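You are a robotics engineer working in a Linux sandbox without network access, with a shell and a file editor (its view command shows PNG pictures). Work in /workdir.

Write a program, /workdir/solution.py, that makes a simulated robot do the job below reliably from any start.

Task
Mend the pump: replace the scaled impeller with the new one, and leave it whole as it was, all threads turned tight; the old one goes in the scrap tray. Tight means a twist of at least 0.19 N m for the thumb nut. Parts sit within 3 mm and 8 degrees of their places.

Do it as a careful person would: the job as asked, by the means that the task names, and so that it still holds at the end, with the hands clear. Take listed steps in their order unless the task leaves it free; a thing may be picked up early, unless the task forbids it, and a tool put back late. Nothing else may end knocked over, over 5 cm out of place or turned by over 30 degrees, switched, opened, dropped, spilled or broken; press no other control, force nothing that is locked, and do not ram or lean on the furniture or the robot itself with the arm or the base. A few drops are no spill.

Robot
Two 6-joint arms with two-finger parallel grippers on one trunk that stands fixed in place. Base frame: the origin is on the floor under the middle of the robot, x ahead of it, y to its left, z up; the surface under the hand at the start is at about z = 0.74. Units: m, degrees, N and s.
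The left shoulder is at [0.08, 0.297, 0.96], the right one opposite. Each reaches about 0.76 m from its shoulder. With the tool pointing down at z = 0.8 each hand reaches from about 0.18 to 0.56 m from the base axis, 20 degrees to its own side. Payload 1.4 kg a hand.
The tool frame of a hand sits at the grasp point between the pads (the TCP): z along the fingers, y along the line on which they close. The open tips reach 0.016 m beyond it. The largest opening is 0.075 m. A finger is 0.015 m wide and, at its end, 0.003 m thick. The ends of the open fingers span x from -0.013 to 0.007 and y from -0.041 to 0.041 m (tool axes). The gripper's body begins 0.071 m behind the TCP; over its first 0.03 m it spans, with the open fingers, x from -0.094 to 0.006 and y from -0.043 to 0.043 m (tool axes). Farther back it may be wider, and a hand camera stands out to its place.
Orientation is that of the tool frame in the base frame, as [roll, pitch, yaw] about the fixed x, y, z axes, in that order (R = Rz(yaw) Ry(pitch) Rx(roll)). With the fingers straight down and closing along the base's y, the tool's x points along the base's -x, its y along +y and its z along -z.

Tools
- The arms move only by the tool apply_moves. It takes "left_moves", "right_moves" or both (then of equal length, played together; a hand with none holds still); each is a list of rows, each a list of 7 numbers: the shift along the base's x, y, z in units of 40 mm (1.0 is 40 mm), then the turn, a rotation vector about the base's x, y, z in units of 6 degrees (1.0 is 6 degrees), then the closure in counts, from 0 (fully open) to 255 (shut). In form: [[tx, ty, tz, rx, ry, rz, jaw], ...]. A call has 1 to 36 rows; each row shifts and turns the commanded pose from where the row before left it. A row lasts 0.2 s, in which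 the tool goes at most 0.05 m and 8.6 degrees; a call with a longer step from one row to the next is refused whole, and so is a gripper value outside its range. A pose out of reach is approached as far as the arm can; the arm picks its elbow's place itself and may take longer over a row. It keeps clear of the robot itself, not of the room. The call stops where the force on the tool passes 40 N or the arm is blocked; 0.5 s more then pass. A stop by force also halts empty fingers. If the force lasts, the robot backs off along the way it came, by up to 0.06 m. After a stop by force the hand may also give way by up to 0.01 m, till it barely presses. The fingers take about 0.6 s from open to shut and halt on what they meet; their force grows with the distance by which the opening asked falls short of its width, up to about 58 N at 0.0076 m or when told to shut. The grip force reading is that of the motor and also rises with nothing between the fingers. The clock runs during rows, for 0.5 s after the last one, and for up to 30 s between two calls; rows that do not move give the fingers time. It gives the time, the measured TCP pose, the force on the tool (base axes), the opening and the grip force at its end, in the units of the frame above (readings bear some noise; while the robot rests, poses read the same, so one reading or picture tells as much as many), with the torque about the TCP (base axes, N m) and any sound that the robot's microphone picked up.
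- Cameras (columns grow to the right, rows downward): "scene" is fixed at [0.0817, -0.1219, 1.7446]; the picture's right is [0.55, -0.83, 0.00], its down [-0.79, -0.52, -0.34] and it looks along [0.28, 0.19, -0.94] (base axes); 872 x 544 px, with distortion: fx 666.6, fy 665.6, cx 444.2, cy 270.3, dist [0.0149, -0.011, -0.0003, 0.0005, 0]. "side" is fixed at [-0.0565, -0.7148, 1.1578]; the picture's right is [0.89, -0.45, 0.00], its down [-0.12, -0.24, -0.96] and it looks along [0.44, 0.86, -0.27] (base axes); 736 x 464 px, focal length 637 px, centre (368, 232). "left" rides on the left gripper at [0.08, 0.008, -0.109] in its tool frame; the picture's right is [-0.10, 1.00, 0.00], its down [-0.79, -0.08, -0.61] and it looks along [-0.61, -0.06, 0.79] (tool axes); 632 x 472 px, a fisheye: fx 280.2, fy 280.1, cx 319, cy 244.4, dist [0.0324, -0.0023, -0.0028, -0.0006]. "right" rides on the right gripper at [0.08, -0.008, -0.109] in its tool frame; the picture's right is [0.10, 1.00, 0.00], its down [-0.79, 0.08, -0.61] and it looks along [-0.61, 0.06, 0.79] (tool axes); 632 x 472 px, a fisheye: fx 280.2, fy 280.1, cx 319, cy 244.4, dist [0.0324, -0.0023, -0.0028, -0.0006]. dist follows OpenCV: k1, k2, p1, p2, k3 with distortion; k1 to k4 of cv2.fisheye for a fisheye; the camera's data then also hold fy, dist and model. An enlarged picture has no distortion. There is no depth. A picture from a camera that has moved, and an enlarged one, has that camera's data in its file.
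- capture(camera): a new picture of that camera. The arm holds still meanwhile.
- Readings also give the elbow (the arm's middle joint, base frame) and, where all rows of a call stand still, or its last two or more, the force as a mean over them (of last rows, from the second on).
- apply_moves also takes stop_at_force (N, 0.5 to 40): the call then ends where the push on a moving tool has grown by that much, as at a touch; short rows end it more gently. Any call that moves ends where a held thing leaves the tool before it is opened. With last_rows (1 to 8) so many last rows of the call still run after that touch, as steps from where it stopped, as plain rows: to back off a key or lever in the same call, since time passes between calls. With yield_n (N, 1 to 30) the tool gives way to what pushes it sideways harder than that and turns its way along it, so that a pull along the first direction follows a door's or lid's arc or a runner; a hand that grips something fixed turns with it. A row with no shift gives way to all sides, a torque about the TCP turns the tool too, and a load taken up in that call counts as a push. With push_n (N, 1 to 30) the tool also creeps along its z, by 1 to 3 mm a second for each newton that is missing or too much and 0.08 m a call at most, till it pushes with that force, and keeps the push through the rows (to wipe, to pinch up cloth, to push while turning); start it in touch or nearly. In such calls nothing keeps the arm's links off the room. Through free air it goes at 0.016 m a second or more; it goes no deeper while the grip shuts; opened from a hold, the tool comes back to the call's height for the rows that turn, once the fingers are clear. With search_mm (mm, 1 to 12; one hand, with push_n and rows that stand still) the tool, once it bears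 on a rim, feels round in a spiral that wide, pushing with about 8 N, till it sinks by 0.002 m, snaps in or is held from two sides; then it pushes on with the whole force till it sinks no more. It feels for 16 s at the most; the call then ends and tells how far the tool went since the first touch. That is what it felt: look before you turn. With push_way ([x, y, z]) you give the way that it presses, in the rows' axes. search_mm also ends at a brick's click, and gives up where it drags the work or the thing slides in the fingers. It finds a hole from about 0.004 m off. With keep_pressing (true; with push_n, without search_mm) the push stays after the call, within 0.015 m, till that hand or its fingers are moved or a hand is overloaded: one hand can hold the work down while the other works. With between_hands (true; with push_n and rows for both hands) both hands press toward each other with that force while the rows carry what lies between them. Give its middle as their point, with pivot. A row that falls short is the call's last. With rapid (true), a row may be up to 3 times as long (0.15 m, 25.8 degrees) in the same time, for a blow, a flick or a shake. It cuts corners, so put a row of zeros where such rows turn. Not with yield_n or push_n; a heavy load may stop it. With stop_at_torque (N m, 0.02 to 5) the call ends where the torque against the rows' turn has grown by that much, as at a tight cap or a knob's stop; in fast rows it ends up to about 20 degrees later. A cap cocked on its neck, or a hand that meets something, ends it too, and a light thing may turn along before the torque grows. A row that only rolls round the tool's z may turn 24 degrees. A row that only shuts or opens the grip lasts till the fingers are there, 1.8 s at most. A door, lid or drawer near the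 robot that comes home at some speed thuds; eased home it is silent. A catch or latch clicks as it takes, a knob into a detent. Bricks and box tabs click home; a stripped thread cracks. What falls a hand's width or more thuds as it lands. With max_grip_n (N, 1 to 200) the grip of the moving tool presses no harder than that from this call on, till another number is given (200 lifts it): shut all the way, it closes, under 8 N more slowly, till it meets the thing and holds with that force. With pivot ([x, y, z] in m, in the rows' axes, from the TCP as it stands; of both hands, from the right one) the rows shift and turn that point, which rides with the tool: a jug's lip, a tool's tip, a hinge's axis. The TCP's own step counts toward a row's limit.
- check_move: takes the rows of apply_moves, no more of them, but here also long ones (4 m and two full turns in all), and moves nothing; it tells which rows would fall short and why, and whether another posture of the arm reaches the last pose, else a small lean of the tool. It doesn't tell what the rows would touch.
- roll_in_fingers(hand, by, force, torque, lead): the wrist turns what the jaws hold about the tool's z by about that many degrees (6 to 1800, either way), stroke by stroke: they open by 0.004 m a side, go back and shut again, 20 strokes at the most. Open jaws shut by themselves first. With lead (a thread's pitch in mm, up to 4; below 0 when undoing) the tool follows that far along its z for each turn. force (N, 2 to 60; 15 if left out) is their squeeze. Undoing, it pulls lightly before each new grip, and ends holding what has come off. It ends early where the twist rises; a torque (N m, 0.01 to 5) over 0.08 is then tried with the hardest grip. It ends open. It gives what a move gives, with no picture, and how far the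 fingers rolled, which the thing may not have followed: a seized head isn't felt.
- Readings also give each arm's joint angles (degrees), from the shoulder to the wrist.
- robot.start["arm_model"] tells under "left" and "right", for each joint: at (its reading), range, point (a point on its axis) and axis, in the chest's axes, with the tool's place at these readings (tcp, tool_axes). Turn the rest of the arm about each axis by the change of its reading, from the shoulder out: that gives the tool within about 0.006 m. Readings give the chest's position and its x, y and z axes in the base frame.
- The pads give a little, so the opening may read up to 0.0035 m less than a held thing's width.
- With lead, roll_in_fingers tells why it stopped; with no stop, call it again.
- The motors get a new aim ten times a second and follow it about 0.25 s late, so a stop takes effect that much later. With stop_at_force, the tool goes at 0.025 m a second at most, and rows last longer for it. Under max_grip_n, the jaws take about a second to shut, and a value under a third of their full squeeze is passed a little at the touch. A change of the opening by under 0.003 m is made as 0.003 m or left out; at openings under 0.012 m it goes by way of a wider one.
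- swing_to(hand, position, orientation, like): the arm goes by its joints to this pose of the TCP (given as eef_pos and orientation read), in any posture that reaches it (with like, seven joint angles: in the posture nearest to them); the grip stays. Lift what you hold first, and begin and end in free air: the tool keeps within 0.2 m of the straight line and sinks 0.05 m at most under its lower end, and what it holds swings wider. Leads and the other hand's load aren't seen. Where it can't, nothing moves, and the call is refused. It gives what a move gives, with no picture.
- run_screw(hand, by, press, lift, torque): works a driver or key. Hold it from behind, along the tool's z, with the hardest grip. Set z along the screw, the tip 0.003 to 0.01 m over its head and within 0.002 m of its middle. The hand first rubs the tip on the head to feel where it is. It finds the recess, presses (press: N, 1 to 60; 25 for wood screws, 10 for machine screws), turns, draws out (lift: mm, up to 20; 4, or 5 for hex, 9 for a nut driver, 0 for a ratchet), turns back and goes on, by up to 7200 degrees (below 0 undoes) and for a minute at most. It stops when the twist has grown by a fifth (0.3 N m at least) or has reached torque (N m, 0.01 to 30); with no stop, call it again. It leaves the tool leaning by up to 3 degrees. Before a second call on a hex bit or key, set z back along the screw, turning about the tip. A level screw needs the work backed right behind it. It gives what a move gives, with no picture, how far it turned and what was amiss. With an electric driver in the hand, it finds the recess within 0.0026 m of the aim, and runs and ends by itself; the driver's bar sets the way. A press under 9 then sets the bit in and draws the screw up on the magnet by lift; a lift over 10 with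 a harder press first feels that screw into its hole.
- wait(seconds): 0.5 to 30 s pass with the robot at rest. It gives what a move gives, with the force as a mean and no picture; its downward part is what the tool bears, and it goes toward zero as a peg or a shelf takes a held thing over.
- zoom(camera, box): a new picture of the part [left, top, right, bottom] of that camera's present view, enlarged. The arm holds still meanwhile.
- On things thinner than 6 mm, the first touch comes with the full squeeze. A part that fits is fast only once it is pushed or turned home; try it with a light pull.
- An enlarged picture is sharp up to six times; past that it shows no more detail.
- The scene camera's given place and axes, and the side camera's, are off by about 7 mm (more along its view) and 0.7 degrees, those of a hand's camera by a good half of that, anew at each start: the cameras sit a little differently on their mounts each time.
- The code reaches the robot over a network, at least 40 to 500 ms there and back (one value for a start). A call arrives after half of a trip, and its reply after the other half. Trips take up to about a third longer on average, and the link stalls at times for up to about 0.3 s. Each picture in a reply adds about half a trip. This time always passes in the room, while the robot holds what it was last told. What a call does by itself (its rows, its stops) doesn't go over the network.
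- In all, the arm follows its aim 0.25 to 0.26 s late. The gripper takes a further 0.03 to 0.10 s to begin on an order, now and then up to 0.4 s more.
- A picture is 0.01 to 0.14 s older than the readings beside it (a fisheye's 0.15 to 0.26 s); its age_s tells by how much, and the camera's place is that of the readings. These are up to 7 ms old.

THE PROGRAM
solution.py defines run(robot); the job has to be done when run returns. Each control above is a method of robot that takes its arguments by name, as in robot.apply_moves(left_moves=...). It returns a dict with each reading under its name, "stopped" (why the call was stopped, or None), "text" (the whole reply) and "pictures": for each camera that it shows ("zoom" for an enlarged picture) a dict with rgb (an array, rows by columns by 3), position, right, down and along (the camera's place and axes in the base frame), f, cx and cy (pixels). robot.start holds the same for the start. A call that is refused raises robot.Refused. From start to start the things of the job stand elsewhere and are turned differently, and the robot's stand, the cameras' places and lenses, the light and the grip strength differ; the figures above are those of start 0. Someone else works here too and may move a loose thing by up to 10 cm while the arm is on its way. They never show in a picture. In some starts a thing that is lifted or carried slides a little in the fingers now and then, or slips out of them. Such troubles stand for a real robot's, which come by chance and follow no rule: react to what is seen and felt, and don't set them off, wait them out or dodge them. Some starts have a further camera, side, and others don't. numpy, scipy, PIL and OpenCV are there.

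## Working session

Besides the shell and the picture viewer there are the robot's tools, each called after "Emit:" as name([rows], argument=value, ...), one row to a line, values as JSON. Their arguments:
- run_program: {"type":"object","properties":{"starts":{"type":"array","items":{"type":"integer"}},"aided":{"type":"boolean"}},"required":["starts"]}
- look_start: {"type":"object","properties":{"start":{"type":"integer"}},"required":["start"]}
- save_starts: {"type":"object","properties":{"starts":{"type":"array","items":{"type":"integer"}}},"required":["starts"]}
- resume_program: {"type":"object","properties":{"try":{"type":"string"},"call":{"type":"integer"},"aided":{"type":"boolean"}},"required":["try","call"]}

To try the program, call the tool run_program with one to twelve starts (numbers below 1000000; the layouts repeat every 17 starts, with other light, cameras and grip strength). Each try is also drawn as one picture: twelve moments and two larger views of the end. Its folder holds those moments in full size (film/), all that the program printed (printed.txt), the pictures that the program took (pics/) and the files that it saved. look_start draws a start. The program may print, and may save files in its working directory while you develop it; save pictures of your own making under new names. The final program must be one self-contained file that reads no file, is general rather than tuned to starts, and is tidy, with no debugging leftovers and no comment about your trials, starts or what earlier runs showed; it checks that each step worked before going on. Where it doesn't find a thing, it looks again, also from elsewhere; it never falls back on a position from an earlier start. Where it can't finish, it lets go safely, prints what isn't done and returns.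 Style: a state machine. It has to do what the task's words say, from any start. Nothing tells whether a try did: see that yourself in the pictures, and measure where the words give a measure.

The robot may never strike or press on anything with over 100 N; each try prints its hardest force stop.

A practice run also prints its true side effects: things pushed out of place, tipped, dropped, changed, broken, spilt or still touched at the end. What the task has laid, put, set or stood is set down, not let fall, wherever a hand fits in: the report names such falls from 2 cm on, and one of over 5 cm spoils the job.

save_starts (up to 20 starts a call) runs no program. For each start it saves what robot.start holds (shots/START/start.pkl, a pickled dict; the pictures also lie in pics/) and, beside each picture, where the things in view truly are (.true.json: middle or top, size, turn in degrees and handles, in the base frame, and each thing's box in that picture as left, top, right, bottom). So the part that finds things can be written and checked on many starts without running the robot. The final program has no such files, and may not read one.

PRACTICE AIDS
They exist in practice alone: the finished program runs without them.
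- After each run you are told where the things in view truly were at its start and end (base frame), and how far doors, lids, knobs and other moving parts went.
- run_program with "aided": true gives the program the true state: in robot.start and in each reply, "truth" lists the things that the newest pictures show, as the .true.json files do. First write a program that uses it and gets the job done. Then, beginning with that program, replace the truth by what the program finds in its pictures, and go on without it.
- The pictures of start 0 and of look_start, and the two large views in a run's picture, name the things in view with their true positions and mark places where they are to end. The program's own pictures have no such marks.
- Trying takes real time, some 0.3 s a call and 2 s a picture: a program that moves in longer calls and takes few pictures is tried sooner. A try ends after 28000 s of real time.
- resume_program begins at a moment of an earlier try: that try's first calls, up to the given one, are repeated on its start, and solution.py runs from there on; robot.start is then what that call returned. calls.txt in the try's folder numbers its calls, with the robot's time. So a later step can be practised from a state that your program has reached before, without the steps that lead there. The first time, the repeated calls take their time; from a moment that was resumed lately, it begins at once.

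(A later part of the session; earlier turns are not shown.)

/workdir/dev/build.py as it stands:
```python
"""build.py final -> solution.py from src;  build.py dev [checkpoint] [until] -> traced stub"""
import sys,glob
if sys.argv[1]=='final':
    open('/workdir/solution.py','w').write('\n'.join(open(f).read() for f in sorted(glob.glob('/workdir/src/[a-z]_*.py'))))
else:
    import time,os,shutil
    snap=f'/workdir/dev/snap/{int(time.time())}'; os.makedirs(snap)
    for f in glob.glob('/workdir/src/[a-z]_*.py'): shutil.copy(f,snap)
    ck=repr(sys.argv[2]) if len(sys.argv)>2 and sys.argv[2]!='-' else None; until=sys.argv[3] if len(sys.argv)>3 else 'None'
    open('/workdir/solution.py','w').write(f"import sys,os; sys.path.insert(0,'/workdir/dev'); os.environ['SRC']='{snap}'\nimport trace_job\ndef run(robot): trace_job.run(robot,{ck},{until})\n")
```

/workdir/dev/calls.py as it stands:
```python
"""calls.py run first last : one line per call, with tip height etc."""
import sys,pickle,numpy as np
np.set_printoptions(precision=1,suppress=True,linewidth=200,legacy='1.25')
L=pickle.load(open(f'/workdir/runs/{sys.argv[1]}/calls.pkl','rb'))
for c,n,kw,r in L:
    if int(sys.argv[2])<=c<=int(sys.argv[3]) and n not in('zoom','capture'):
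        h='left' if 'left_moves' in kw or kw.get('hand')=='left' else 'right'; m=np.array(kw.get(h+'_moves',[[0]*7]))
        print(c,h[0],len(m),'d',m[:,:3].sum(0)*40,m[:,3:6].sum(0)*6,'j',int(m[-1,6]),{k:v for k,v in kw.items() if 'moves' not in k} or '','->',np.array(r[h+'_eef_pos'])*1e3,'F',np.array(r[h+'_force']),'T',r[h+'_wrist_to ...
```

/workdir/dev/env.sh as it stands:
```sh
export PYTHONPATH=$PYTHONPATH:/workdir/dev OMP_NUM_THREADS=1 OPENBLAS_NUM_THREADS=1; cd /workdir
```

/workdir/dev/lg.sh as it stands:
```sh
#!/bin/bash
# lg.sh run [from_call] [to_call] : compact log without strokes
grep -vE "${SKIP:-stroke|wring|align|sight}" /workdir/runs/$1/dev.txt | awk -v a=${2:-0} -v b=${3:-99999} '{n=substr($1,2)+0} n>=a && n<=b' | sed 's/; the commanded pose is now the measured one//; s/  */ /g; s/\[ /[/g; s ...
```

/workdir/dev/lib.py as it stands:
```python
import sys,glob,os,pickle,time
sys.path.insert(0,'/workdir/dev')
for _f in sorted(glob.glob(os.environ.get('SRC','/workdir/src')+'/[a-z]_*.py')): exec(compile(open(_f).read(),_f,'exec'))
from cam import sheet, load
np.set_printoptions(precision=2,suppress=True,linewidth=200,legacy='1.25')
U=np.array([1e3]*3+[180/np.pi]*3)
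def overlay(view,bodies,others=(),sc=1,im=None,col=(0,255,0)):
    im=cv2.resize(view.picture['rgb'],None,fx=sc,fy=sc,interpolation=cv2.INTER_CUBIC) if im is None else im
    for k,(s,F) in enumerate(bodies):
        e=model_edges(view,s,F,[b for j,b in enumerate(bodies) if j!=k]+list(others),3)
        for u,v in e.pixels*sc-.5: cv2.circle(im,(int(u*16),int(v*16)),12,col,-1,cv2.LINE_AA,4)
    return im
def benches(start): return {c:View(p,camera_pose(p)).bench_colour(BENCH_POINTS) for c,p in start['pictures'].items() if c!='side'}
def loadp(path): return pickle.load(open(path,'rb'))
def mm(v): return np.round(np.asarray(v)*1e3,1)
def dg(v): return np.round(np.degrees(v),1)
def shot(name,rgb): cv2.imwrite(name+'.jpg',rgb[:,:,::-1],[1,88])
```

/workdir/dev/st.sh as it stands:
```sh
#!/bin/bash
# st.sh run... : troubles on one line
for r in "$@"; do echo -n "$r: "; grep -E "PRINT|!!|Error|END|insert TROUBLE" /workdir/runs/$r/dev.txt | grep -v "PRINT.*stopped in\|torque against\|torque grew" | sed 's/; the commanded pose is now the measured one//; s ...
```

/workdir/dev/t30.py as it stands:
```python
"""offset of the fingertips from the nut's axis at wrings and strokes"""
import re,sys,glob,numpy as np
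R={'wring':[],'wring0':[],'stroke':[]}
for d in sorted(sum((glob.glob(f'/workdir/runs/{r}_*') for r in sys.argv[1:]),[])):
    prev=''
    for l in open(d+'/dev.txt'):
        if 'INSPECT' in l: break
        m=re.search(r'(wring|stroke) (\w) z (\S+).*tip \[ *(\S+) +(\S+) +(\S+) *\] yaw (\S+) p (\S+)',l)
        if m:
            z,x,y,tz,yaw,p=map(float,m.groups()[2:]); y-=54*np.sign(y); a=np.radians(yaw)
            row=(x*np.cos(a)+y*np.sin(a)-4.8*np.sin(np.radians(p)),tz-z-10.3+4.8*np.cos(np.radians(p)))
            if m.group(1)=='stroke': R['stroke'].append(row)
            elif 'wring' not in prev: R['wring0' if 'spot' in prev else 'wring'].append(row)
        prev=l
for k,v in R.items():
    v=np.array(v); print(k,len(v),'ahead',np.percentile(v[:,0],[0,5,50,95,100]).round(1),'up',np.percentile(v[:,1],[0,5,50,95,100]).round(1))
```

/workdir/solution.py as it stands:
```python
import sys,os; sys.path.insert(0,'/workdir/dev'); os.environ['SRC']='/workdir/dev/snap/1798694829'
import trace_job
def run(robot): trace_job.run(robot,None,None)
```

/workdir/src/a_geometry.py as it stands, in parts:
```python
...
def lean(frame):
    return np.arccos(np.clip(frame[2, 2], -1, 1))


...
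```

Emit:
run_program(starts=[48,49,50,51,52,53,54,55,56,57,58,59], aided=true)

```text
start 48: the program ran to its end; ended at 920 s after 460 calls; force stops 0; side effects: none; picture: runs/040_start48/film.png
truly, at the start (base frame, m): new impeller middle [0.557, -0.056, 0.752], turned -64.0 degrees; pump housing middle [0.446, 0.095, 0.851], turned -90.0 degrees; thumb nut middle [0.46, 0.149, 0.864], turned -90.0 degrees; thumb nut middle [0.46, 0.041, 0.864], turned -90.0 degrees; scaled impeller middle [0.46, 0.095, 0.839], turned -90.0 degrees; pump scrap top [0.46, 0.263, 0.744], turned -92.0 degrees; green plug middle [0.371, -0.249, 0.748], turned 0.0 degrees; blue plug middle [0.327, -0.234, 0.748], turned 0.0 degrees; white plug middle [0.283, -0.269, 0.748], turned 0.0 degrees; red plug middle [0.239, -0.224, 0.748], turned 0.0 degrees; yellow plug middle [0.195, -0.254, 0.748], turned 0.0 degrees; scrap tray middle [0.46, 0.263, 0.752], turned -92.0 degrees; bearing ring middle [0.495, 0.4, 0.746], turned 90.0 degrees; wiring chart middle [0.744, -0.45, 0.873], turned -90.0 degrees; strainer basket middle [0.575, 0.392, 0.767], turned -65.0 degrees; short spray arm middle [0.56, 0.477, 0.753], turned -1.0 degrees
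truly, at the end (base frame, m): new impeller middle [0.46, 0.095, 0.839], turned -90.0 degrees; pump housing middle [0.447, 0.095, 0.851], turned -90.0 degrees; thumb nut middle [0.46, 0.149, 0.864], turned -160.0 degrees; thumb nut middle [0.46, 0.041, 0.864], turned -136.0 degrees; scaled impeller middle [0.459, 0.263, 0.756], turned -46.0 degrees; pump scrap top [0.46, 0.263, 0.744], turned -92.0 degrees; white plug middle [0.283, -0.269, 0.748], turned 0.0 degrees; yellow plug middle [0.195, -0.254, 0.748], turned 0.0 degrees; red plug middle [0.239, -0.224, 0.748], turned 0.0 degrees; bearing ring middle [0.495, 0.4, 0.746], turned 90.0 degrees; blue plug middle [0.327, -0.234, 0.748], turned 0.0 degrees; green plug middle [0.371, -0.249, 0.748], turned 0.0 degrees; scrap tray middle [0.46, 0.263, 0.752], turned -92.0 degrees; short spray arm middle [0.56, 0.477, 0.753], turned -1.0 degrees; strainer basket middle [0.575, 0.392, 0.767], turned -65.0 degrees

start 49: the program ran to its end; ended at 810 s after 450 calls; force stops 0; side effects: none; picture: runs/040_start49/film.png
truly, at the start (base frame, m): new impeller middle [0.381, -0.122, 0.752], turned -13.0 degrees; pump housing middle [0.446, -0.005, 0.851], turned -90.0 degrees; thumb nut middle [0.46, 0.049, 0.864], turned -90.0 degrees; thumb nut middle [0.46, -0.059, 0.864], turned -90.0 degrees; scaled impeller middle [0.46, -0.005, 0.839], turned -90.0 degrees; pump scrap top [0.46, 0.163, 0.744], turned -92.0 degrees; scrap tray middle [0.46, 0.163, 0.752], turned -92.0 degrees; bearing ring middle [0.495, 0.3, 0.746], turned 90.0 degrees; red plug middle [0.239, -0.324, 0.748], turned 0.0 degrees; blue plug middle [0.327, -0.334, 0.748], turned 0.0 degrees; yellow plug middle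 [0.195, -0.354, 0.748], turned 0.0 degrees; strainer basket middle [0.575, 0.292, 0.767], turned -65.0 degrees; white plug middle [0.283, -0.369, 0.748], turned 0.0 degrees; green plug middle [0.371, -0.349, 0.748], turned 0.0 degrees; leaflet middle [0.663, -0.006, 0.873], turned -101.0 degrees; short spray arm middle [0.56, 0.377, 0.753], turned -1.0 degrees
truly, at the end (base frame, m): new impeller middle [0.46, -0.005, 0.839], turned -1.0 degrees; pump housing middle [0.447, -0.005, 0.851], turned -90.0 degrees; thumb nut middle [0.46, 0.049, 0.864], turned -123.0 degrees; thumb nut middle [0.46, -0.059, 0.864], turned -149.0 degrees; scaled impeller middle [0.459, 0.163, 0.756], turned -62.0 degrees; pump scrap top [0.46, 0.163, 0.744], turned -92.0 degrees; white plug middle [0.283, -0.369, 0.748], turned 0.0 degrees; yellow plug middle [0.195, -0.354, 0.748], turned 0.0 degrees; red plug middle [0.239, -0.324, 0.748], turned 0.0 degrees; blue plug middle [0.327, -0.334, 0.748], turned 0.0 degrees; green plug middle [0.371, -0.349, 0.748], turned 0.0 degrees; bearing ring middle [0.495, 0.3, 0.746], turned 90.0 degrees; short spray arm middle [0.56, 0.377, 0.753], turned -1.0 degrees; strainer basket middle [0.575, 0.292, 0.767], turned -65.0 degrees

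start 50: the program ran to its end; ended at 879 s after 466 calls; force stops 0; side effects: none; picture: runs/040_start50/film.png
truly, at the start (base frame, m): new impeller middle [0.381, -0.156, 0.752], turned -139.0 degrees; pump housing middle [0.446, -0.005, 0.851], turned -90.0 degrees; thumb nut middle [0.46, 0.049, 0.864], turned -90.0 degrees; thumb nut middle [0.46, -0.059, 0.864], turned -90.0 degrees; scaled impeller middle [0.46, -0.005, 0.839], turned -90.0 degrees; pump scrap top [0.46, 0.163, 0.744], turned -92.0 degrees; scrap tray middle [0.46, 0.163, 0.752], turned -92.0 degrees; red plug middle [0.239, -0.324, 0.748], turned 0.0 degrees; bearing ring middle [0.495, 0.3, 0.746], turned 90.0 degrees; blue plug middle [0.327, -0.334, 0.748], turned 0.0 degrees; yellow plug middle [0.195, -0.354, 0.748], turned 0.0 degrees; white plug middle [0.283, -0.369, 0.748], turned 0.0 degrees; green plug middle [0.371, -0.349, 0.748], turned 0.0 degrees; strainer basket middle [0.575, 0.292, 0.767], turned -65.0 degrees; short spray arm middle [0.56, 0.377, 0.753], turned -1.0 degrees
truly, at the end (base frame, m): new impeller middle [0.46, -0.005, 0.839], turned -90.0 degrees; pump housing middle [0.447, -0.004, 0.851], turned -90.0 degrees; thumb nut middle [0.46, 0.049, 0.864], turned -144.0 degrees; thumb nut middle [0.46, -0.059, 0.864], turned -141.0 degrees; scaled impeller middle [0.46, 0.163, 0.756], turned -62.0 degrees; pump scrap top [0.46, 0.163, 0.744], turned -92.0 degrees; white plug middle [0.283, -0.369, 0.748], turned 0.0 degrees; yellow plug middle [0.195, -0.354, 0.748], turned 0.0 degrees; blue plug middle [0.327, -0.334, 0.748], turned 0.0 degrees; red plug middle [0.239, -0.324, 0.748], turned 0.0 degrees; green plug middle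 [0.371, -0.349, 0.748], turned 0.0 degrees; bearing ring middle [0.495, 0.3, 0.746], turned 90.0 degrees; short spray arm middle [0.56, 0.377, 0.753], turned -1.0 degrees; strainer basket middle [0.575, 0.292, 0.767], turned -65.0 degrees

start 51: the program ran to its end; ended at 777 s after 439 calls; force stops 0; side effects: none; picture: runs/040_start51/film.png
truly, at the start (base frame, m): new impeller middle [0.281, -0.008, 0.752], turned 148.0 degrees; pump housing middle [0.446, 0.095, 0.851], turned -90.0 degrees; thumb nut middle [0.46, 0.149, 0.864], turned -90.0 degrees; thumb nut middle [0.46, 0.041, 0.864], turned -90.0 degrees; scaled impeller middle [0.46, 0.095, 0.839], turned -90.0 degrees; pump scrap top [0.46, 0.263, 0.744], turned -92.0 degrees; green plug middle [0.371, -0.249, 0.748], turned 0.0 degrees; blue plug middle [0.327, -0.234, 0.748], turned 0.0 degrees; white plug middle [0.283, -0.269, 0.748], turned 0.0 degrees; red plug middle [0.239, -0.224, 0.748], turned 0.0 degrees; yellow plug middle [0.195, -0.254, 0.748], turned 0.0 degrees; scrap tray middle [0.46, 0.263, 0.752], turned -92.0 degrees; bearing ring middle [0.495, 0.4, 0.746], turned 90.0 degrees; wiring chart middle [0.744, -0.45, 0.873], turned -90.0 degrees; strainer basket middle [0.575, 0.392, 0.767], turned -65.0 degrees; leaflet middle [0.672, 0.006, 0.873], turned -92.0 degrees
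truly, at the end (base frame, m): new impeller middle [0.46, 0.095, 0.839], turned -179.0 degrees; pump housing middle [0.447, 0.095, 0.851], turned -90.0 degrees; thumb nut middle [0.46, 0.149, 0.864], turned -142.0 degrees; thumb nut middle [0.46, 0.041, 0.864], turned -145.0 degrees; scaled impeller middle [0.461, 0.264, 0.756], turned -46.0 degrees; pump scrap top [0.46, 0.263, 0.744], turned -92.0 degrees; white plug middle [0.283, -0.269, 0.748], turned 0.0 degrees; yellow plug middle [0.195, -0.254, 0.748], turned 0.0 degrees; blue plug middle [0.327, -0.234, 0.748], turned 0.0 degrees; green plug middle [0.371, -0.249, 0.748], turned 0.0 degrees; red plug middle [0.239, -0.224, 0.748], turned 0.0 degrees; bearing ring middle [0.495, 0.4, 0.746], turned 90.0 degrees; short spray arm middle [0.56, 0.477, 0.753], turned -1.0 degrees; scrap tray middle [0.46, 0.263, 0.752], turned -92.0 degrees; strainer basket middle [0.575, 0.392, 0.767], turned -65.0 degrees

start 52: the program ran to its end; ended at 790 s after 447 calls; force stops 0; side effects: none; picture: runs/040_start52/film.png
truly, at the start (base frame, m): new impeller middle [0.522, -0.301, 0.752], turned -95.0 degrees; pump housing middle [0.446, -0.105, 0.851], turned -90.0 degrees; thumb nut middle [0.46, -0.051, 0.864], turned -90.0 degrees; thumb nut middle [0.46, -0.159, 0.864], turned -90.0 degrees; scaled impeller middle [0.46, -0.105, 0.839], turned -90.0 degrees; pump scrap top [0.491, 0.042, 0.744], turned -110.0 degrees; bearing ring middle [0.495, 0.2, 0.746], turned 90.0 degrees; red plug middle [0.239, -0.424, 0.748], turned 0.0 degrees; short spray arm middle [0.56, 0.277, 0.753], turned -1.0 degrees; blue plug middle [0.327, -0.434, 0.748], turned 0.0 degrees; strainer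 basket middle [0.575, 0.192, 0.767], turned -65.0 degrees; green plug middle [0.371, -0.449, 0.748], turned 0.0 degrees; yellow plug middle [0.195, -0.454, 0.748], turned 0.0 degrees; white plug middle [0.283, -0.469, 0.748], turned 0.0 degrees; scrap tray middle [0.491, 0.042, 0.752], turned -110.0 degrees; filter cylinder middle [0.665, 0.195, 0.774], turned -90.0 degrees
truly, at the end (base frame, m): new impeller middle [0.46, -0.105, 0.839], turned -91.0 degrees; pump housing middle [0.447, -0.105, 0.851], turned -90.0 degrees; thumb nut middle [0.46, -0.051, 0.864], turned -125.0 degrees; thumb nut middle [0.46, -0.159, 0.864], turned -148.0 degrees; scaled impeller middle [0.495, 0.045, 0.756], turned -95.0 degrees; pump scrap top [0.491, 0.042, 0.744], turned -110.0 degrees; white plug middle [0.283, -0.469, 0.748], turned 0.0 degrees; red plug middle [0.239, -0.424, 0.748], turned 0.0 degrees; yellow plug middle [0.195, -0.454, 0.748], turned 0.0 degrees; blue plug middle [0.327, -0.434, 0.748], turned 0.0 degrees; green plug middle [0.371, -0.449, 0.748], turned 0.0 degrees; flat filter screen middle [0.585, 0.66, 0.751], turned -78.0 degrees; short spray arm middle [0.56, 0.277, 0.753], turned -1.0 degrees

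start 53: the program ran to its end; ended at 951 s after 496 calls; force stops 0; side effects: none; picture: runs/040_start53/film.png
truly, at the start (base frame, m): new impeller middle [0.325, -0.17, 0.752], turned 114.0 degrees; pump housing middle [0.446, -0.005, 0.851], turned -90.0 degrees; thumb nut middle [0.46, 0.049, 0.864], turned -90.0 degrees; thumb nut middle [0.46, -0.059, 0.864], turned -90.0 degrees; scaled impeller middle [0.46, -0.005, 0.839], turned -90.0 degrees; pump scrap top [0.46, 0.163, 0.744], turned -92.0 degrees; scrap tray middle [0.46, 0.163, 0.752], turned -92.0 degrees; red plug middle [0.239, -0.324, 0.748], turned 0.0 degrees; bearing ring middle [0.495, 0.3, 0.746], turned 90.0 degrees; blue plug middle [0.327, -0.334, 0.748], turned 0.0 degrees; yellow plug middle [0.195, -0.354, 0.748], turned 0.0 degrees; white plug middle [0.283, -0.369, 0.748], turned 0.0 degrees; green plug middle [0.371, -0.349, 0.748], turned 0.0 degrees; strainer basket middle [0.575, 0.292, 0.767], turned -65.0 degrees; short spray arm middle [0.56, 0.377, 0.753], turned -1.0 degrees
truly, at the end (base frame, m): new impeller middle [0.46, -0.005, 0.839], turned 90.0 degrees; pump housing middle [0.446, -0.005, 0.851], turned -90.0 degrees; thumb nut middle [0.46, 0.049, 0.864], turned -130.0 degrees; thumb nut middle [0.46, -0.059, 0.864], turned -81.0 degrees; scaled impeller middle [0.461, 0.164, 0.756], turned -61.0 degrees; pump scrap top [0.46, 0.163, 0.744], turned -92.0 degrees; white plug middle [0.283, -0.369, 0.748], turned 0.0 degrees; yellow plug middle [0.195, -0.354, 0.748], turned 0.0 degrees; blue plug middle [0.327, -0.334, 0.748], turned 0.0 degrees; red plug middle [0.239, -0.324, 0.748], turned 0.0 degrees; green plug middle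 [0.371, -0.349, 0.748], turned 0.0 degrees; bearing ring middle [0.495, 0.3, 0.746], turned 90.0 degrees; short spray arm middle [0.56, 0.377, 0.753], turned -1.0 degrees; strainer basket middle [0.575, 0.292, 0.767], turned -65.0 degrees

start 54: the program ran to its end; ended at 872 s after 492 calls; force stops 0; side effects: none; picture: runs/040_start54/film.png
truly, at the start (base frame, m): new impeller middle [0.36, -0.129, 0.752], turned -86.0 degrees; pump housing middle [0.446, -0.055, 0.851], turned -90.0 degrees; thumb nut middle [0.46, -0.001, 0.864], turned -90.0 degrees; thumb nut middle [0.46, -0.109, 0.864], turned -90.0 degrees; scaled impeller middle [0.46, -0.055, 0.839], turned -90.0 degrees; pump scrap top [0.46, 0.113, 0.744], turned -92.0 degrees; red plug middle [0.239, -0.374, 0.748], turned 0.0 degrees; bearing ring middle [0.495, 0.25, 0.746], turned 90.0 degrees; blue plug middle [0.327, -0.384, 0.748], turned 0.0 degrees; green plug middle [0.371, -0.399, 0.748], turned 0.0 degrees; white plug middle [0.283, -0.419, 0.748], turned 0.0 degrees; yellow plug middle [0.195, -0.404, 0.748], turned 0.0 degrees; scrap tray middle [0.46, 0.113, 0.752], turned -92.0 degrees; short spray arm middle [0.56, 0.327, 0.753], turned -1.0 degrees; strainer basket middle [0.575, 0.242, 0.767], turned -65.0 degrees; filter cylinder middle [0.665, 0.245, 0.774], turned -90.0 degrees
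truly, at the end (base frame, m): new impeller middle [0.46, -0.055, 0.839], turned -90.0 degrees; pump housing middle [0.446, -0.054, 0.851], turned -90.0 degrees; thumb nut middle [0.46, -0.001, 0.864], turned -120.0 degrees; thumb nut middle [0.46, -0.109, 0.864], turned -89.0 degrees; scaled impeller middle [0.464, 0.116, 0.756], turned -61.0 degrees; pump scrap top [0.46, 0.113, 0.744], turned -92.0 degrees; yellow plug middle [0.195, -0.404, 0.748], turned 0.0 degrees; white plug middle [0.283, -0.419, 0.748], turned 0.0 degrees; red plug middle [0.239, -0.374, 0.748], turned 0.0 degrees; blue plug middle [0.327, -0.384, 0.748], turned 0.0 degrees; green plug middle [0.371, -0.399, 0.748], turned 0.0 degrees; bearing ring middle [0.495, 0.25, 0.746], turned 90.0 degrees; short spray arm middle [0.56, 0.327, 0.753], turned -1.0 degrees

start 55: the program ran to its end; ended at 1026 s after 503 calls; force stops 0; side effects: none; picture: runs/040_start55/film.png
truly, at the start (base frame, m): new impeller middle [0.431, -0.151, 0.752], turned -160.0 degrees; pump housing middle [0.446, -0.005, 0.851], turned -90.0 degrees; thumb nut middle [0.46, 0.049, 0.864], turned -90.0 degrees; thumb nut middle [0.46, -0.059, 0.864], turned -90.0 degrees; scaled impeller middle [0.46, -0.005, 0.839], turned -90.0 degrees; pump scrap top [0.46, 0.163, 0.744], turned -92.0 degrees; white plug middle [0.283, -0.369, 0.748], turned 0.0 degrees; yellow plug middle [0.195, -0.354, 0.748], turned 0.0 degrees; red plug middle [0.239, -0.324, 0.748], turned 0.0 degrees; blue plug middle [0.327, -0.334, 0.748], turned 0.0 degrees; green plug middle [0.371, -0.349, 0.748], turned 0.0 degrees; scrap tray middle [0.46, 0.163, 0.752], turned -92.0 degrees; bearing ring middle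 [0.495, 0.3, 0.746], turned 90.0 degrees
truly, at the end (base frame, m): new impeller middle [0.46, -0.005, 0.839], turned 180.0 degrees; pump housing middle [0.447, -0.005, 0.851], turned -90.0 degrees; thumb nut middle [0.46, 0.049, 0.864], turned -129.0 degrees; thumb nut middle [0.46, -0.059, 0.864], turned -152.0 degrees; scaled impeller middle [0.461, 0.163, 0.756], turned -62.0 degrees; pump scrap top [0.46, 0.163, 0.744], turned -92.0 degrees; white plug middle [0.283, -0.369, 0.748], turned 0.0 degrees; yellow plug middle [0.195, -0.354, 0.748], turned 0.0 degrees; red plug middle [0.239, -0.324, 0.748], turned 0.0 degrees; blue plug middle [0.327, -0.334, 0.748], turned 0.0 degrees; green plug middle [0.371, -0.349, 0.748], turned 0.0 degrees; bearing ring middle [0.495, 0.3, 0.746], turned 90.0 degrees; short spray arm middle [0.56, 0.377, 0.753], turned -1.0 degrees; strainer basket middle [0.575, 0.292, 0.767], turned -65.0 degrees

start 56: the program ran to its end; ended at 870 s after 467 calls; force stops 0; side effects: none; picture: runs/040_start56/film.png
truly, at the start (base frame, m): new impeller middle [0.525, -0.189, 0.752], turned 132.0 degrees; pump housing middle [0.446, -0.005, 0.851], turned -90.0 degrees; thumb nut middle [0.46, 0.049, 0.864], turned -90.0 degrees; thumb nut middle [0.46, -0.059, 0.864], turned -90.0 degrees; scaled impeller middle [0.46, -0.005, 0.839], turned -90.0 degrees; pump scrap top [0.46, 0.163, 0.744], turned -92.0 degrees; white plug middle [0.283, -0.369, 0.748], turned 0.0 degrees; yellow plug middle [0.195, -0.354, 0.748], turned 0.0 degrees; red plug middle [0.239, -0.324, 0.748], turned 0.0 degrees; blue plug middle [0.327, -0.334, 0.748], turned 0.0 degrees; green plug middle [0.371, -0.349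, 0.748], turned 0.0 degrees; scrap tray middle [0.46, 0.163, 0.752], turned -92.0 degrees; bearing ring middle [0.495, 0.3, 0.746], turned 90.0 degrees
truly, at the end (base frame, m): new impeller middle [0.46, -0.005, 0.839], turned 180.0 degrees; pump housing middle [0.447, -0.005, 0.851], turned -90.0 degrees; thumb nut middle [0.46, 0.049, 0.864], turned -124.0 degrees; thumb nut middle [0.46, -0.059, 0.864], turned -144.0 degrees; scaled impeller middle [0.462, 0.162, 0.756], turned -62.0 degrees; pump scrap top [0.46, 0.163, 0.744], turned -92.0 degrees; white plug middle [0.283, -0.369, 0.748], turned 0.0 degrees; yellow plug middle [0.195, -0.354, 0.748], turned 0.0 degrees; red plug middle [0.239, -0.324, 0.748], turned 0.0 degrees; blue plug middle [0.327, -0.334, 0.748], turned 0.0 degrees; green plug middle [0.371, -0.349, 0.748], turned 0.0 degrees; bearing ring middle [0.495, 0.3, 0.746], turned 90.0 degrees; short spray arm middle [0.56, 0.377, 0.753], turned -1.0 degrees; strainer basket middle [0.575, 0.292, 0.767], turned -65.0 degrees

start 57: the program ran to its end; ended at 811 s after 465 calls; force stops 0; side effects: none; picture: runs/040_start57/film.png
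truly, at the start (base frame, m): new impeller middle [0.509, -0.142, 0.752], turned 35.0 degrees; pump housing middle [0.446, -0.005, 0.851], turned -90.0 degrees; thumb nut middle [0.46, 0.049, 0.864], turned -90.0 degrees; thumb nut middle [0.46, -0.059, 0.864], turned -90.0 degrees; scaled impeller middle [0.46, -0.005, 0.839], turned -90.0 degrees; pump scrap top [0.46, 0.163, 0.744], turned -92.0 degrees; scrap tray middle [0.46, 0.163, 0.752], turned -92.0 degrees; red plug middle [0.239, -0.324, 0.748], turned 0.0 degrees; blue plug middle [0.327, -0.334, 0.748], turned 0.0 degrees; yellow plug middle [0.195, -0.354, 0.748], turned 0.0 degrees; white plug middle [0.283, -0.369, 0.748], turned 0.0 degrees; green plug middle [0.371, -0.349, 0.748], turned 0.0 degrees; bearing ring middle [0.495, 0.3, 0.746], turned 90.0 degrees
truly, at the end (base frame, m): new impeller middle [0.46, -0.005, 0.839], turned 90.0 degrees; pump housing middle [0.446, -0.005, 0.851], turned -90.0 degrees; thumb nut middle [0.46, 0.049, 0.864], turned -127.0 degrees; thumb nut middle [0.46, -0.059, 0.864], turned -141.0 degrees; scaled impeller middle [0.458, 0.165, 0.756], turned -62.0 degrees; pump scrap top [0.46, 0.163, 0.744], turned -92.0 degrees; white plug middle [0.283, -0.369, 0.748], turned 0.0 degrees; yellow plug middle [0.195, -0.354, 0.748], turned 0.0 degrees; red plug middle [0.239, -0.324, 0.748], turned 0.0 degrees; blue plug middle [0.327, -0.334, 0.748], turned 0.0 degrees; green plug middle [0.371, -0.349, 0.748], turned 0.0 degrees; bearing ring middle [0.495, 0.3, 0.746], turned 90.0 degrees; short spray arm middle [0.56, 0.377, 0.753], turned -1.0 degrees; strainer basket middle [0.575, 0.292, 0.767], turned -65.0 degrees

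start 58: the program ran to its end; ended at 1027 s after 479 calls; force stops 0; side effects: none; picture: runs/040_start58/film.png
truly, at the start (base frame, m): new impeller middle [0.396, -0.261, 0.752], turned -33.0 degrees; pump housing middle [0.446, -0.055, 0.851], turned -90.0 degrees; thumb nut middle [0.46, -0.001, 0.864], turned -90.0 degrees; thumb nut middle [0.46, -0.109, 0.864], turned -90.0 degrees; scaled impeller middle [0.46, -0.055, 0.839], turned -90.0 degrees; pump scrap top [0.491, 0.087, 0.744], turned 98.0 degrees; bearing ring middle [0.495, 0.25, 0.746], turned 90.0 degrees; red plug middle [0.239, -0.374, 0.748], turned 0.0 degrees; blue plug middle [0.327, -0.384, 0.748], turned 0.0 degrees; green plug middle [0.371, -0.399, 0.748], turned 0.0 degrees; white plug middle [0.283, -0.419, 0.748], turned 0.0 degrees; short spray arm middle [0.56, 0.327, 0.753], turned -1.0 degrees; yellow plug middle [0.195, -0.404, 0.748], turned 0.0 degrees; strainer basket middle [0.575, 0.242, 0.767], turned -65.0 degrees; scrap tray middle [0.491, 0.087, 0.752], turned 98.0 degrees; filter cylinder middle [0.665, 0.245, 0.774], turned -90.0 degrees
truly, at the end (base frame, m): new impeller middle [0.46, -0.055, 0.839], turned 0.0 degrees; pump housing middle [0.446, -0.055, 0.851], turned -90.0 degrees; thumb nut middle [0.46, -0.001, 0.864], turned -112.0 degrees; thumb nut middle [0.46, -0.109, 0.864], turned -161.0 degrees; scaled impeller middle [0.495, 0.087, 0.756], turned -66.0 degrees; pump scrap top [0.491, 0.087, 0.744], turned 98.0 degrees; white plug middle [0.283, -0.419, 0.748], turned 0.0 degrees; yellow plug middle [0.195, -0.404, 0.748], turned 0.0 degrees; red plug middle [0.239, -0.374, 0.748], turned 0.0 degrees; blue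 plug middle [0.327, -0.384, 0.748], turned 0.0 degrees; green plug middle [0.371, -0.399, 0.748], turned 0.0 degrees; bearing ring middle [0.495, 0.25, 0.746], turned 90.0 degrees; short spray arm middle [0.56, 0.327, 0.753], turned -1.0 degrees

start 59: the program ran to its end; ended at 855 s after 481 calls; force stops 0; side effects: none; picture: runs/040_start59/film.png
truly, at the start (base frame, m): new impeller middle [0.36, 0.019, 0.752], turned 79.0 degrees; pump housing middle [0.446, 0.045, 0.851], turned -90.0 degrees; thumb nut middle [0.46, 0.099, 0.864], turned -90.0 degrees; thumb nut middle [0.46, -0.009, 0.864], turned -90.0 degrees; scaled impeller middle [0.46, 0.045, 0.839], turned -90.0 degrees; pump scrap top [0.46, 0.213, 0.744], turned -92.0 degrees; scrap tray middle [0.46, 0.213, 0.752], turned -92.0 degrees; red plug middle [0.239, -0.274, 0.748], turned 0.0 degrees; blue plug middle [0.327, -0.284, 0.748], turned 0.0 degrees; bearing ring middle [0.495, 0.35, 0.746], turned 90.0 degrees; yellow plug middle [0.195, -0.304, 0.748], turned 0.0 degrees; white plug middle [0.283, -0.319, 0.748], turned 0.0 degrees; green plug middle [0.371, -0.299, 0.748], turned 0.0 degrees; strainer basket middle [0.575, 0.342, 0.767], turned -65.0 degrees; short spray arm middle [0.56, 0.427, 0.753], turned -1.0 degrees; filter cylinder middle [0.665, 0.345, 0.774], turned -90.0 degrees
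truly, at the end (base frame, m): new impeller middle [0.46, 0.045, 0.839], turned 89.0 degrees; pump housing middle [0.446, 0.045, 0.851], turned -90.0 degrees; thumb nut middle [0.46, 0.099, 0.864], turned -142.0 degrees; thumb nut middle [0.46, -0.009, 0.864], turned -148.0 degrees; scaled impeller middle [0.46, 0.211, 0.756], turned -62.0 degrees; pump scrap top [0.46, 0.213, 0.744], turned -92.0 degrees; white plug middle [0.283, -0.319, 0.748], turned 0.0 degrees; yellow plug middle [0.195, -0.304, 0.748], turned 0.0 degrees; red plug middle [0.239, -0.274, 0.748], turned 0.0 degrees; blue plug middle [0.327, -0.284, 0.748], turned 0.0 degrees; green plug middle [0.371, -0.299, 0.748], turned 0.0 degrees; bearing ring middle [0.495, 0.35, 0.746], turned 90.0 degrees; short spray arm middle [0.56, 0.427, 0.753], turned -1.0 degrees; strainer basket middle [0.575, 0.342, 0.767], turned -65.0 degrees; scrap tray middle [0.46, 0.213, 0.752], turned -92.0 degrees
```

```bash
cd /workdir; . dev/env.sh; for s in $(seq 48 59); do W=400 dev/st.sh 040_start$s; done; python dev/t29.py 040 | cut -c1-220; python dev/t30.py 040
```

```text
040_start48: c460 END DONE cpu 83 | 
040_start49: c450 END DONE cpu 76 | 
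040_start50: c466 END DONE cpu 83 | 
040_start51: c439 END DONE cpu 71 | 
040_start52: c447 END DONE cpu 81 | 
040_start53: c496 END DONE cpu 142 | 
040_start54: c176 !! (left: arm was blocked | c177 !! (left: arm was blocked | c387 !! (right: held thing left tool | c492 END DONE cpu 80 | 
040_start55: c503 END DONE cpu 91 | 
040_start56: c467 END DONE cpu 89 | 
040_start57: c465 END DONE cpu 92 | 
040_start58: c378 START_NUT: thumb nut is not where it was | c479 END DONE cpu 80 | 
040_start59: c481 END DONE cpu 79 | 
start48 + (-9) -7:0.22 -3:0.25 0:0.39 | - (0) 3:0.15 7:0.18 8:0.21 9:0.17 10:0.36 | + (0) 2:0.25 5:0.23 7:0.25 7:0.29 9:0.31 12:0.32 15:0.36
start49 + (-4) -2:0.23 1:0.31 5:0.45 | - (-2) 1:0.14 5:0.20 9:0.33 12:0.23 16:0.40 | + (5) 7:0.19 11:0.41
start50 + (-3) -1:0.23 2:0.34 | - (0) 3:0.15 6:0.20 10:0.24 13:0.36 | + (2) 5:0.20 8:0.37
start51 + (-7) -5:0.18 -2:0.40 | - (0) 3:0.14 7:0.23 9:0.30 9:0.29 12:0.28 14:0.33 17:0.40 | + (-1) 1:0.15 5:0.30 9:0.27 12:0.38
start52 + (-3) -1:0.25 2:0.34 | - (0) 1:0.06 4:0.28 7:0.22 10:0.26 12:0.33 15:0.36 | + (2) 5:0.18 8:0.29 12:0.32 16:0.40
start53 + (-7) -4:0.23 0:0.41 | - (-2) 1:0.23 5:0.17 8:0.33 10:0.25 10:0.25 12:0.32 15:0.35 | + (0) 2:0.17 6:0.25 9:0.29 12:0.40
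start54 + (-8) -5:0.16 -2:0.31 2:0.37 | - (1) 4:0.25 7:0.24 11:0.33 13:0.34 | + (2) 4:0.16 8:0.25 11:0.46
start55 + (-6) -4:0.25 -1:0.41 | - (3) 6:0.29 10:0.27 13:0.31 17:0.37 | + (-1) 2:0.20 6:0.21 9:0.29 13:0.33 16:0.43
start56 + (-7) -4:0.22 -1:0.25 2:0.36 | - (-1) 2:0.13 5:0.21 9:0.32 12:0.36 | + (2) 5:0.20 9:0.30 12:0.37
start57 + (-4) -2:0.15 1:0.43 | - (-2) 2:0.16 5:0.20 9:0.27 12:0.34 | + (1) 5:0.21 8:0.25 12:0.26 15:0.50
start58 + (-10) -8:0.12 -7:0.17 -4:0.32 -2:0.29 1:0.36 | - (5) 6:0.20 8:0.25 11:0.36 | + (0) 3:0.22 5:0.26 8:0.33 11:0.40
start59 + (-5) -3:0.32 0:0.32 1:0.34 | - (4) 6:0.20 10:0.30 13:0.40 | + (1) 4:0.16 8:0.27 11:0.36
wring 24 ahead [-2.8 -1.4 -0.2  1.   2.4] up [-2.6 -2.4  0.2  2.6  2.6]
wring0 12 ahead [-1.5 -1.3 -0.4  0.4  0.6] up [-1.8 -1.7 -0.1  0.3  0.3]
stroke 630 ahead [-4.1 -2.6 -0.3  1.8  3.6] up [-3.9 -1.7 -0.2  1.1  2.3]
```

```bash
cd /workdir; . dev/env.sh; SKIP=zzz dev/lg.sh 040_start54 374 392 | cut -c1-150; python dev/calls.py 040_start54 386 388 | cut -c1-220; echo; SKIP=zzz dev/lg.sh 040_start58 374 392 | cut -c1-160; echo; grep STEP runs/040_start53/dev.txt | awk '{printf "%s:%s ",$5,$7}'; python dev/build.py final; python -c "import solution; print('ok')"; rm -rf __pycache__; md5sum solution.py
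```

```text
c374 wring r z 116.1 tz 0.45 net 0.37 drift [0.8 1.5 2.] tip [0.5 53.3 122.2] yaw 41.4 p 14.0 w 24.8 F [8. 3. 2.]
c379 sight r True 0.83 n 479 [0.6 0. 0.7 0. -0.1 -0.2]
c380 spot nut 0.99 n 90 [-0.2 53.5 115.8] lean 0.4 yaw -74.7 TRUE [0. 54. 116.] tilt 0 yaw -21.0
c380 STEP 11 START_NUT cpu 56
c380 plan r grip 0 yaw 10.6 p 15.0 cpu 1.0
c383 spot nut 0.99 n 90 [-101.4 -160.5 -0.7] lean 0.3 yaw -94.6 TRUE [-103. -158. 0.] tilt 0 yaw -41.0
c386 pick r nut True tip [-100.1 -159.5 4.] yaw 10.6 p 14.7 w 24.5 F [0. 1. 3.] plan [-102.1 -159.7 6.8]
c387 !! stopped in row 4 (right hand): the held thing left the tool None
c387 STEP 12 RECOVER cpu 57
c388 STEP 13 FIND_PARTS cpu 57
c391 find nut scene 0.96 n 84 [-101.3 -158. -0.1] lean 1.1 yaw -4.0 TRUE [-101. -158. 0.] tilt 0 yaw -32.0 cpu 1.0
c391 STEP 14 START_NUT cpu 58
c391 plan r grip 0 yaw 11.0 p 15.0 cpu 1.1
386 r 1 d [0. 0. 0.] [ 0. -0.  0.] j 255 {'max_grip_n': 200} -> [ 355.3 -210.   762.2] F [0.  0.6 3.3] T 0.03 w 0.0245  
387 r 11 d [104.7 110.8 146.1] [-0.1 -0.9 21.4] j 255  -> [ 356.7 -210.7  887.8] F [0.4 0.2 0.7] T 0.0 w 0.0 stopped in row 4 (right hand): the held thing left the tool; 
388 r 1 d [ 0.  0. -0.] [-0. -0. -0.] j 135 {'max_grip_n': 200} -> [ 356.7 -210.5  887.9] F [-0.7 -0.1 -0.9] T -0.02 w 0.035  

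c374 sight r True 0.88 n 487 [0.3 0.2 0.1 0.2 0. -0.1]
c375 spot nut 1.00 n 93 [0. 53.8 116.3] lean 0.5 yaw -104.3 TRUE [0. 54. 116.] tilt 0 yaw -11.0
c375 STEP 11 START_NUT cpu 53
c375 plan r grip 0 yaw 25.9 p 15.0 cpu 0.9
c378 spot nut TROUBLE 0.22 n 129 None TRUE [0. 54. 116.] tilt 0 yaw -11.0
c378 pick r nut TROUBLE tip [-119.9 -114. 52.4] yaw 26.6 p 14.8 w 38.2 F [-0. -1. 2.] plan [-121.2 -115.5 6.3]
c378 PRINT START_NUT: the nut is not where it was
c378 STEP 12 RECOVER cpu 58
c379 STEP 13 FIND_PARTS cpu 58
c382 find nut scene 0.95 n 79 [-187.4 -176.8 -0.] lean 1.3 yaw -1.6 TRUE [-187. -176. 0.] tilt 0 yaw -32.0 cpu 0.9
c382 STEP 14 START_NUT cpu 59
c382 plan r grip 0 yaw 58.4 p 10.0 cpu 1.0
c385 spot nut 1.00 n 88 [-186.8 -176.7 0.2] lean 0.9 yaw -1.8 TRUE [-187. -176. 0.] tilt 0 yaw -32.0
c388 pick r nut True tip [-186.4 -176.5 5.3] yaw 58.1 p 9.7 w 24.8 F [-0. -0. 2.] plan [-187.2 -176.1 5.6]
c391 hold 1.00 n 74 [3.5 -52. 148.] lean 0.6 yaw -29.5 rel [-0.6 -0. 10.8] TRUE [4. -54. 148.] tilt 1 yaw -60.0
c391 goal [0. -54. 116.1] lean 0.0 yaw -30.0 yaw 30.5 p 10.3
c392 sight r True 0.85 n 515 [1.2 -2. 0.5 0.1 0.1 -0.4]

FIND_PUMP:0 FIND_PARTS:4 CALIBRATE:19 UNSCREW_NUT:22 UNSCREW_NUT:25 LIFT_HOUSING:28 SCRAP_OLD:30 FIT_NEW:34 FIT_HOUSING:100 START_NUT:108 TIGHTEN_NUT:115 START_NUT:118 TIGHTEN_NUT:122 TIGHTEN_NUT:125 INSPECT:127 FIND_PARTS:127 ok
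d35777419cb7cc883b174d2347028188  solution.py
```

```bash
cd /workdir; . dev/env.sh; awk '/FIT_NEW/{f=1} /FIT_HOUSING/{f=0} f' runs/040_start53/dev.txt | cut -c1-170 | head -30; cat dev/t22.py | head -20
```

```text
c189 t380 STEP 7 FIT_NEW cpu 34
c189 t380   plan r grip 1 yaw 56.8 p 50.0 cpu 44.2
c193 t420   spot new impeller  score 0.90 n 194 [-135.2 -164.1    0.6] lean 0.7 yaw 24.6  TRUE [-135. -165.    0.] tilt 0 yaw 204.0
c193 t420   pick r new impeller False tip [-134.1 -162.4   62.2] yaw 56.9 p 49.5 w 57.4 F [ 0. -2.  1.] plan [-132.1 -161.5   19. ]
c193 t420   plan r grip 0 yaw 69.6 p 20.0 cpu 0.6
c196 t440   spot new impeller  score 0.94 n 201 [-136.4 -164.8   -0. ] lean 0.3 yaw 23.7  TRUE [-135. -165.    0.] tilt 0 yaw 204.0
c199 t445   pick r new impeller True tip [-137.  -164.3   15.9] yaw 68.6 p 19.7 w 16.0 F [-1. -0.  2.] plan [-134.9 -163.1   17.3]
c202 t450   hold  score 0.94 n 156 [ -1.   3. 132.] lean 1.0 yaw 0.4 rel [-1.6  0.  12.9]  TRUE [ -1.   2. 131.] tilt 1 yaw 180.0
c202 t450   goal [ 0.  0. 87.] lean 0.0 yaw 0.0 yaw 44.8 p 20.6
c203 t450   sight r True score 0.80 n 440 [ 0.3 -0.7 -0.4  0.1  0.  -0. ]
c207 t454   sight r True score 0.80 n 391 [-0.6  0.4  0.5  0.  -0.   0. ]
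c208 t454   hold  score 0.93 n 156 [ -0.8  -0.5 110.9] lean 0.2 yaw 0.3 rel [-1.5  0.  12.8]  TRUE [ -1.   0. 111.] tilt 0 yaw 180.0
c215 t462   align [  0.4  -1.2 104.9] lean 0.6 yaw 0.1  TRUE [ -1.  -1. 104.] tilt 1 yaw 179.0
c218 t465   sight r True score 0.84 n 369 [-1.1 -0.3 -0.   0.   0.  -0.1]
c220 t467   align [  0.3   0.2 101.7] lean 0.5 yaw 0.1  TRUE [  0.   0. 102.] tilt 1 yaw 179.0
c223 t469   sight r True score 0.83 n 366 [-0.4 -0.5 -0.2 -0.  -0.  -0.1]
c223 t469   steered True [ -0.1  -0.2 101.9] lean 0.4 yaw 0.1  TRUE [  0.   0. 102.] tilt 1 yaw 179.0
c223 t469   insert  [ -0.1  -0.2 101.9] lean 0.4 yaw 0.1 tip [ -0.5  -0.5 118.2] yaw 44.3 p 19.4 w 16.0 F [ 0. -1.  3.]
c225 t476   press [ 0.4  1.3 87.2] lean 0.1 yaw 0.2 tip [ -0.    0.8 103.6] yaw 44.4 p 19.8 w 16.0 F [-1.  0. -0.]
c226 t477   let_go [ 0.4  1.3 87.2] lean 0.1 yaw 0.2 tip [  0.5   0.8 103.5] yaw 44.4 p 19.9 w 30.0 F [1. 1. 1.]
c229 t480   sight r True score 0.83 n 385 [-0.5 -1.  -0.5 -0.2 -0.2 -0.2]
c230 t480   spot new impeller  score 0.95 n 199 [ 0.3  0.1 87.2] lean 0.0 yaw -0.5  TRUE [ 0.  0. 87.] tilt 0 yaw 180.0
"""offline planner test from a checkpoint"""
import trace_job; from trace_job import *
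def job_from(path):
    j=restore(path); j.world.base=j.hands[0].calibration.base
    for h in j.hands: h.attempt=None; h.mishaps=[]
    return j
def plan(j,part,goals):
    t=time.process_time(); F=part.frame
    try: h,g,tool=j.plan_grip(part,goals)
    except Trouble as e: part.frame=F; print('   NONE',round(time.process_time()-t,1)); return None
    hold=inverse(tool)@part.frame; goal,c=h.best_goal(part,g,hold,goals); T=goal@inverse(hold)
    print(f'   {h.name[0]} g{part.shape.grips.index(g)} yaw {dg(facing(tool)):.0f} p {dg(pitch_of(tool)):.0f} c {h.strain(tool,part,g,part.frame):.1f} -> {np.round(mm(goal[:3,3]))} lean {dg(lean(goal)):.0f} yaw {dg(facing(T)):.0f} p {dg(pitch_of(T)):.0f} c {c:.1f} cpu {time.process_time()-t:.1f}')
    return goal
if __name__=='__main__':
    import glob
    j=job_from(glob.glob('/workdir/runs/026_start4/ck/07_*')[0]); w=j.world
    print([(p.name,fr(p.frame)) for p in w.parts])
    rng=np.random.default_rng(0)
    for part in (w.nuts[0],w.new,w.housing):
        keep=part.frame
```

```bash
cd /workdir; . dev/env.sh; grep -h " find " runs/040_start53/dev.txt | cut -c1-170; echo; for d in runs/03[06]_* runs/040_*; do grep -h " find " $d/dev.txt | awk -v d=$d '{for(i=1;i<=NF;i++){if($i=="lean")l=$(i+1); if($i=="score")s=$(i+1); if($i=="tilt")t=$(i+1)}; if(l-t>3.5||t-l>3.5||s<0.8&&$4!="scrap") print d,$1,$4,$5,"score",s,"lean",l,"true",t}'; done; python - <<'E'
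from lib import *
for n,s in (('nut',NUT),('imp',NEW_IMPELLER),('housing',HOUSING)): print(n,[int(dg(lean(r))) for r in s.rests])
E
```

```text
c6 t7   find scrap tray scene score 0.96 n 94 [ -0.2 169.4  -3.6] lean 0.2 yaw 88.0  cpu 2.1
c7 t7   find new impeller scene score 0.88 n 146 [-134.1 -164.7   24.2] lean 179.4 yaw 71.8  TRUE [-135. -165.    0.] tilt 0 yaw 204.0 cpu 12.1
c495 t947   find scrap tray scene score 0.97 n 94 [ -0.3 169.3  -3.4] lean 0.3 yaw -2.0  cpu 2.1
c496 t947   find scaled impeller scene score 0.89 n 215 [  1.5 170.    1.9] lean 0.1 yaw 28.8  TRUE [  1. 169.   4.] tilt 0 yaw 29.0 cpu 12.7

runs/036_start43 c452 scaled impeller score 0.88 lean 179.1 true 0
runs/040_start53 c7 new impeller score 0.88 lean 179.4 true 0
nut [0, 180, 40, 90]
imp [0, 127, 180, 142, 90]
housing [0, 90, 90, 90, 118, 119, 119, 135, 135, 180, 143, 151, 151]
```

```bash
cd /workdir; . dev/env.sh; cat dev/replay.py | head -40; ls runs/040_start53/pics | head -12; cat dev/cam.py | grep -A8 "def load"
```

```text
"""replay.py run snap : replays a run with the logged replies; dumps each sight/spot/check_hold case to runs/X/cases/"""
import sys,os; sys.path.insert(0,'/workdir/dev'); run=sys.argv[1]; os.environ['SRC']='/workdir/dev/snap/'+sys.argv[2]
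import trace_job; from trace_job import *
run=sys.argv[1]; D=f'/workdir/runs/{run}'; os.makedirs(D+'/cases',exist_ok=True)
L=loadp(D+'/calls.pkl'); pics=[p for p in sorted(glob.glob(D+'/pics/*.png'),key=lambda p:int(os.path.basename(p).split('_')[0])) if not os.path.basename(p).startswith('000')]
class End(Exception): pass
class Fake:
    k=0; p=0; start=restore(glob.glob(D+'/ck/00_*')[0]).robot.start
    class Refused(Exception): pass
    def __getattr__(s,name):
        def call(**kw):
            if s.k>=len(L): raise End
            c,n,k0,r=L[s.k]; s.k+=1; assert n==name,(c,n,name); r=dict(r)
            if n in('zoom','capture'): r['pictures']={'zoom' if n=='zoom' else kw['camera']:load(pics[s.p])}; s.last=pics[s.p]; s.p+=1
            if r.get('truth'): LAST['truth']=r['truth']
            return r
        return call
F=Fake(); job=Job(F)
def hook(name):
    f=getattr(Hand,name)
    def g(h,*a):
        w=h.world; part=a[0] if a else h.part
        d=dict(kind=name,call=F.k+1,hand=h.name,tool=h.tool,mount=h.camera.mount,bench=h.camera.bench,width=h.width,angles=h.angles,slack=h.slack,doubt=h.calibration.doubt(h.angles)[0],jac=h.calibration.forward(h.angles)[1],
               frames=[(p.frame,bool(p.holder)) for p in w.parts],part=None if part is None else w.parts.index(part),hold=h.hold,held=None if h.part is None else w.parts.index(h.part),read=read_pose(h.reply,h.name),ordered=h.ordered,motors=h.motors)
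        try: return f(h,*a)
        finally:
            d.update(pic=F.last,truth=LAST.get('truth'),after=h.tool,result=None if part is None else (h.carried if part.holder else part.frame))
            pickle.dump(d,open(f"{D}/cases/{d['call']:04d}_{name.replace('try_','')}.pkl",'wb'))
    setattr(Hand,name,g)
for n in('try_sight','spot','check_hold'): hook(n)
lib.print=lambda *a:None
try: job.run()
except End: pass
print(run,F.k,len(L))
000_left.json
000_left.png
000_right.json
000_right.png
000_scene.json
000_scene.png
000_side.json
000_side.png
004_scene.json
004_scene.png
005_zoom.json
005_zoom.png
def load(f):
    p=json.load(open(f.replace('.png','.json'))); p['rgb']=cv2.imread(f)[:,:,::-1].copy(); return p
def sheet(ims,cols,f,size=None):
    ims=[i if size is None else cv2.resize(i,size,interpolation=cv2.INTER_AREA) for i in ims]
    H=max(i.shape[0] for i in ims);W=max(i.shape[1] for i in ims)
    ims=[cv2.copyMakeBorder(i,0,H-i.shape[0],0,W-i.shape[1],0) for i in ims]
    while len(ims)%cols: ims.append(np.zeros_like(ims[0]))
    cv2.imwrite(f,np.vstack([np.hstack(ims[i:i+cols]) for i in range(0,len(ims),cols)])[:,:,::-1])
def zoom_on(robot,name,base,T,c,rad):
```

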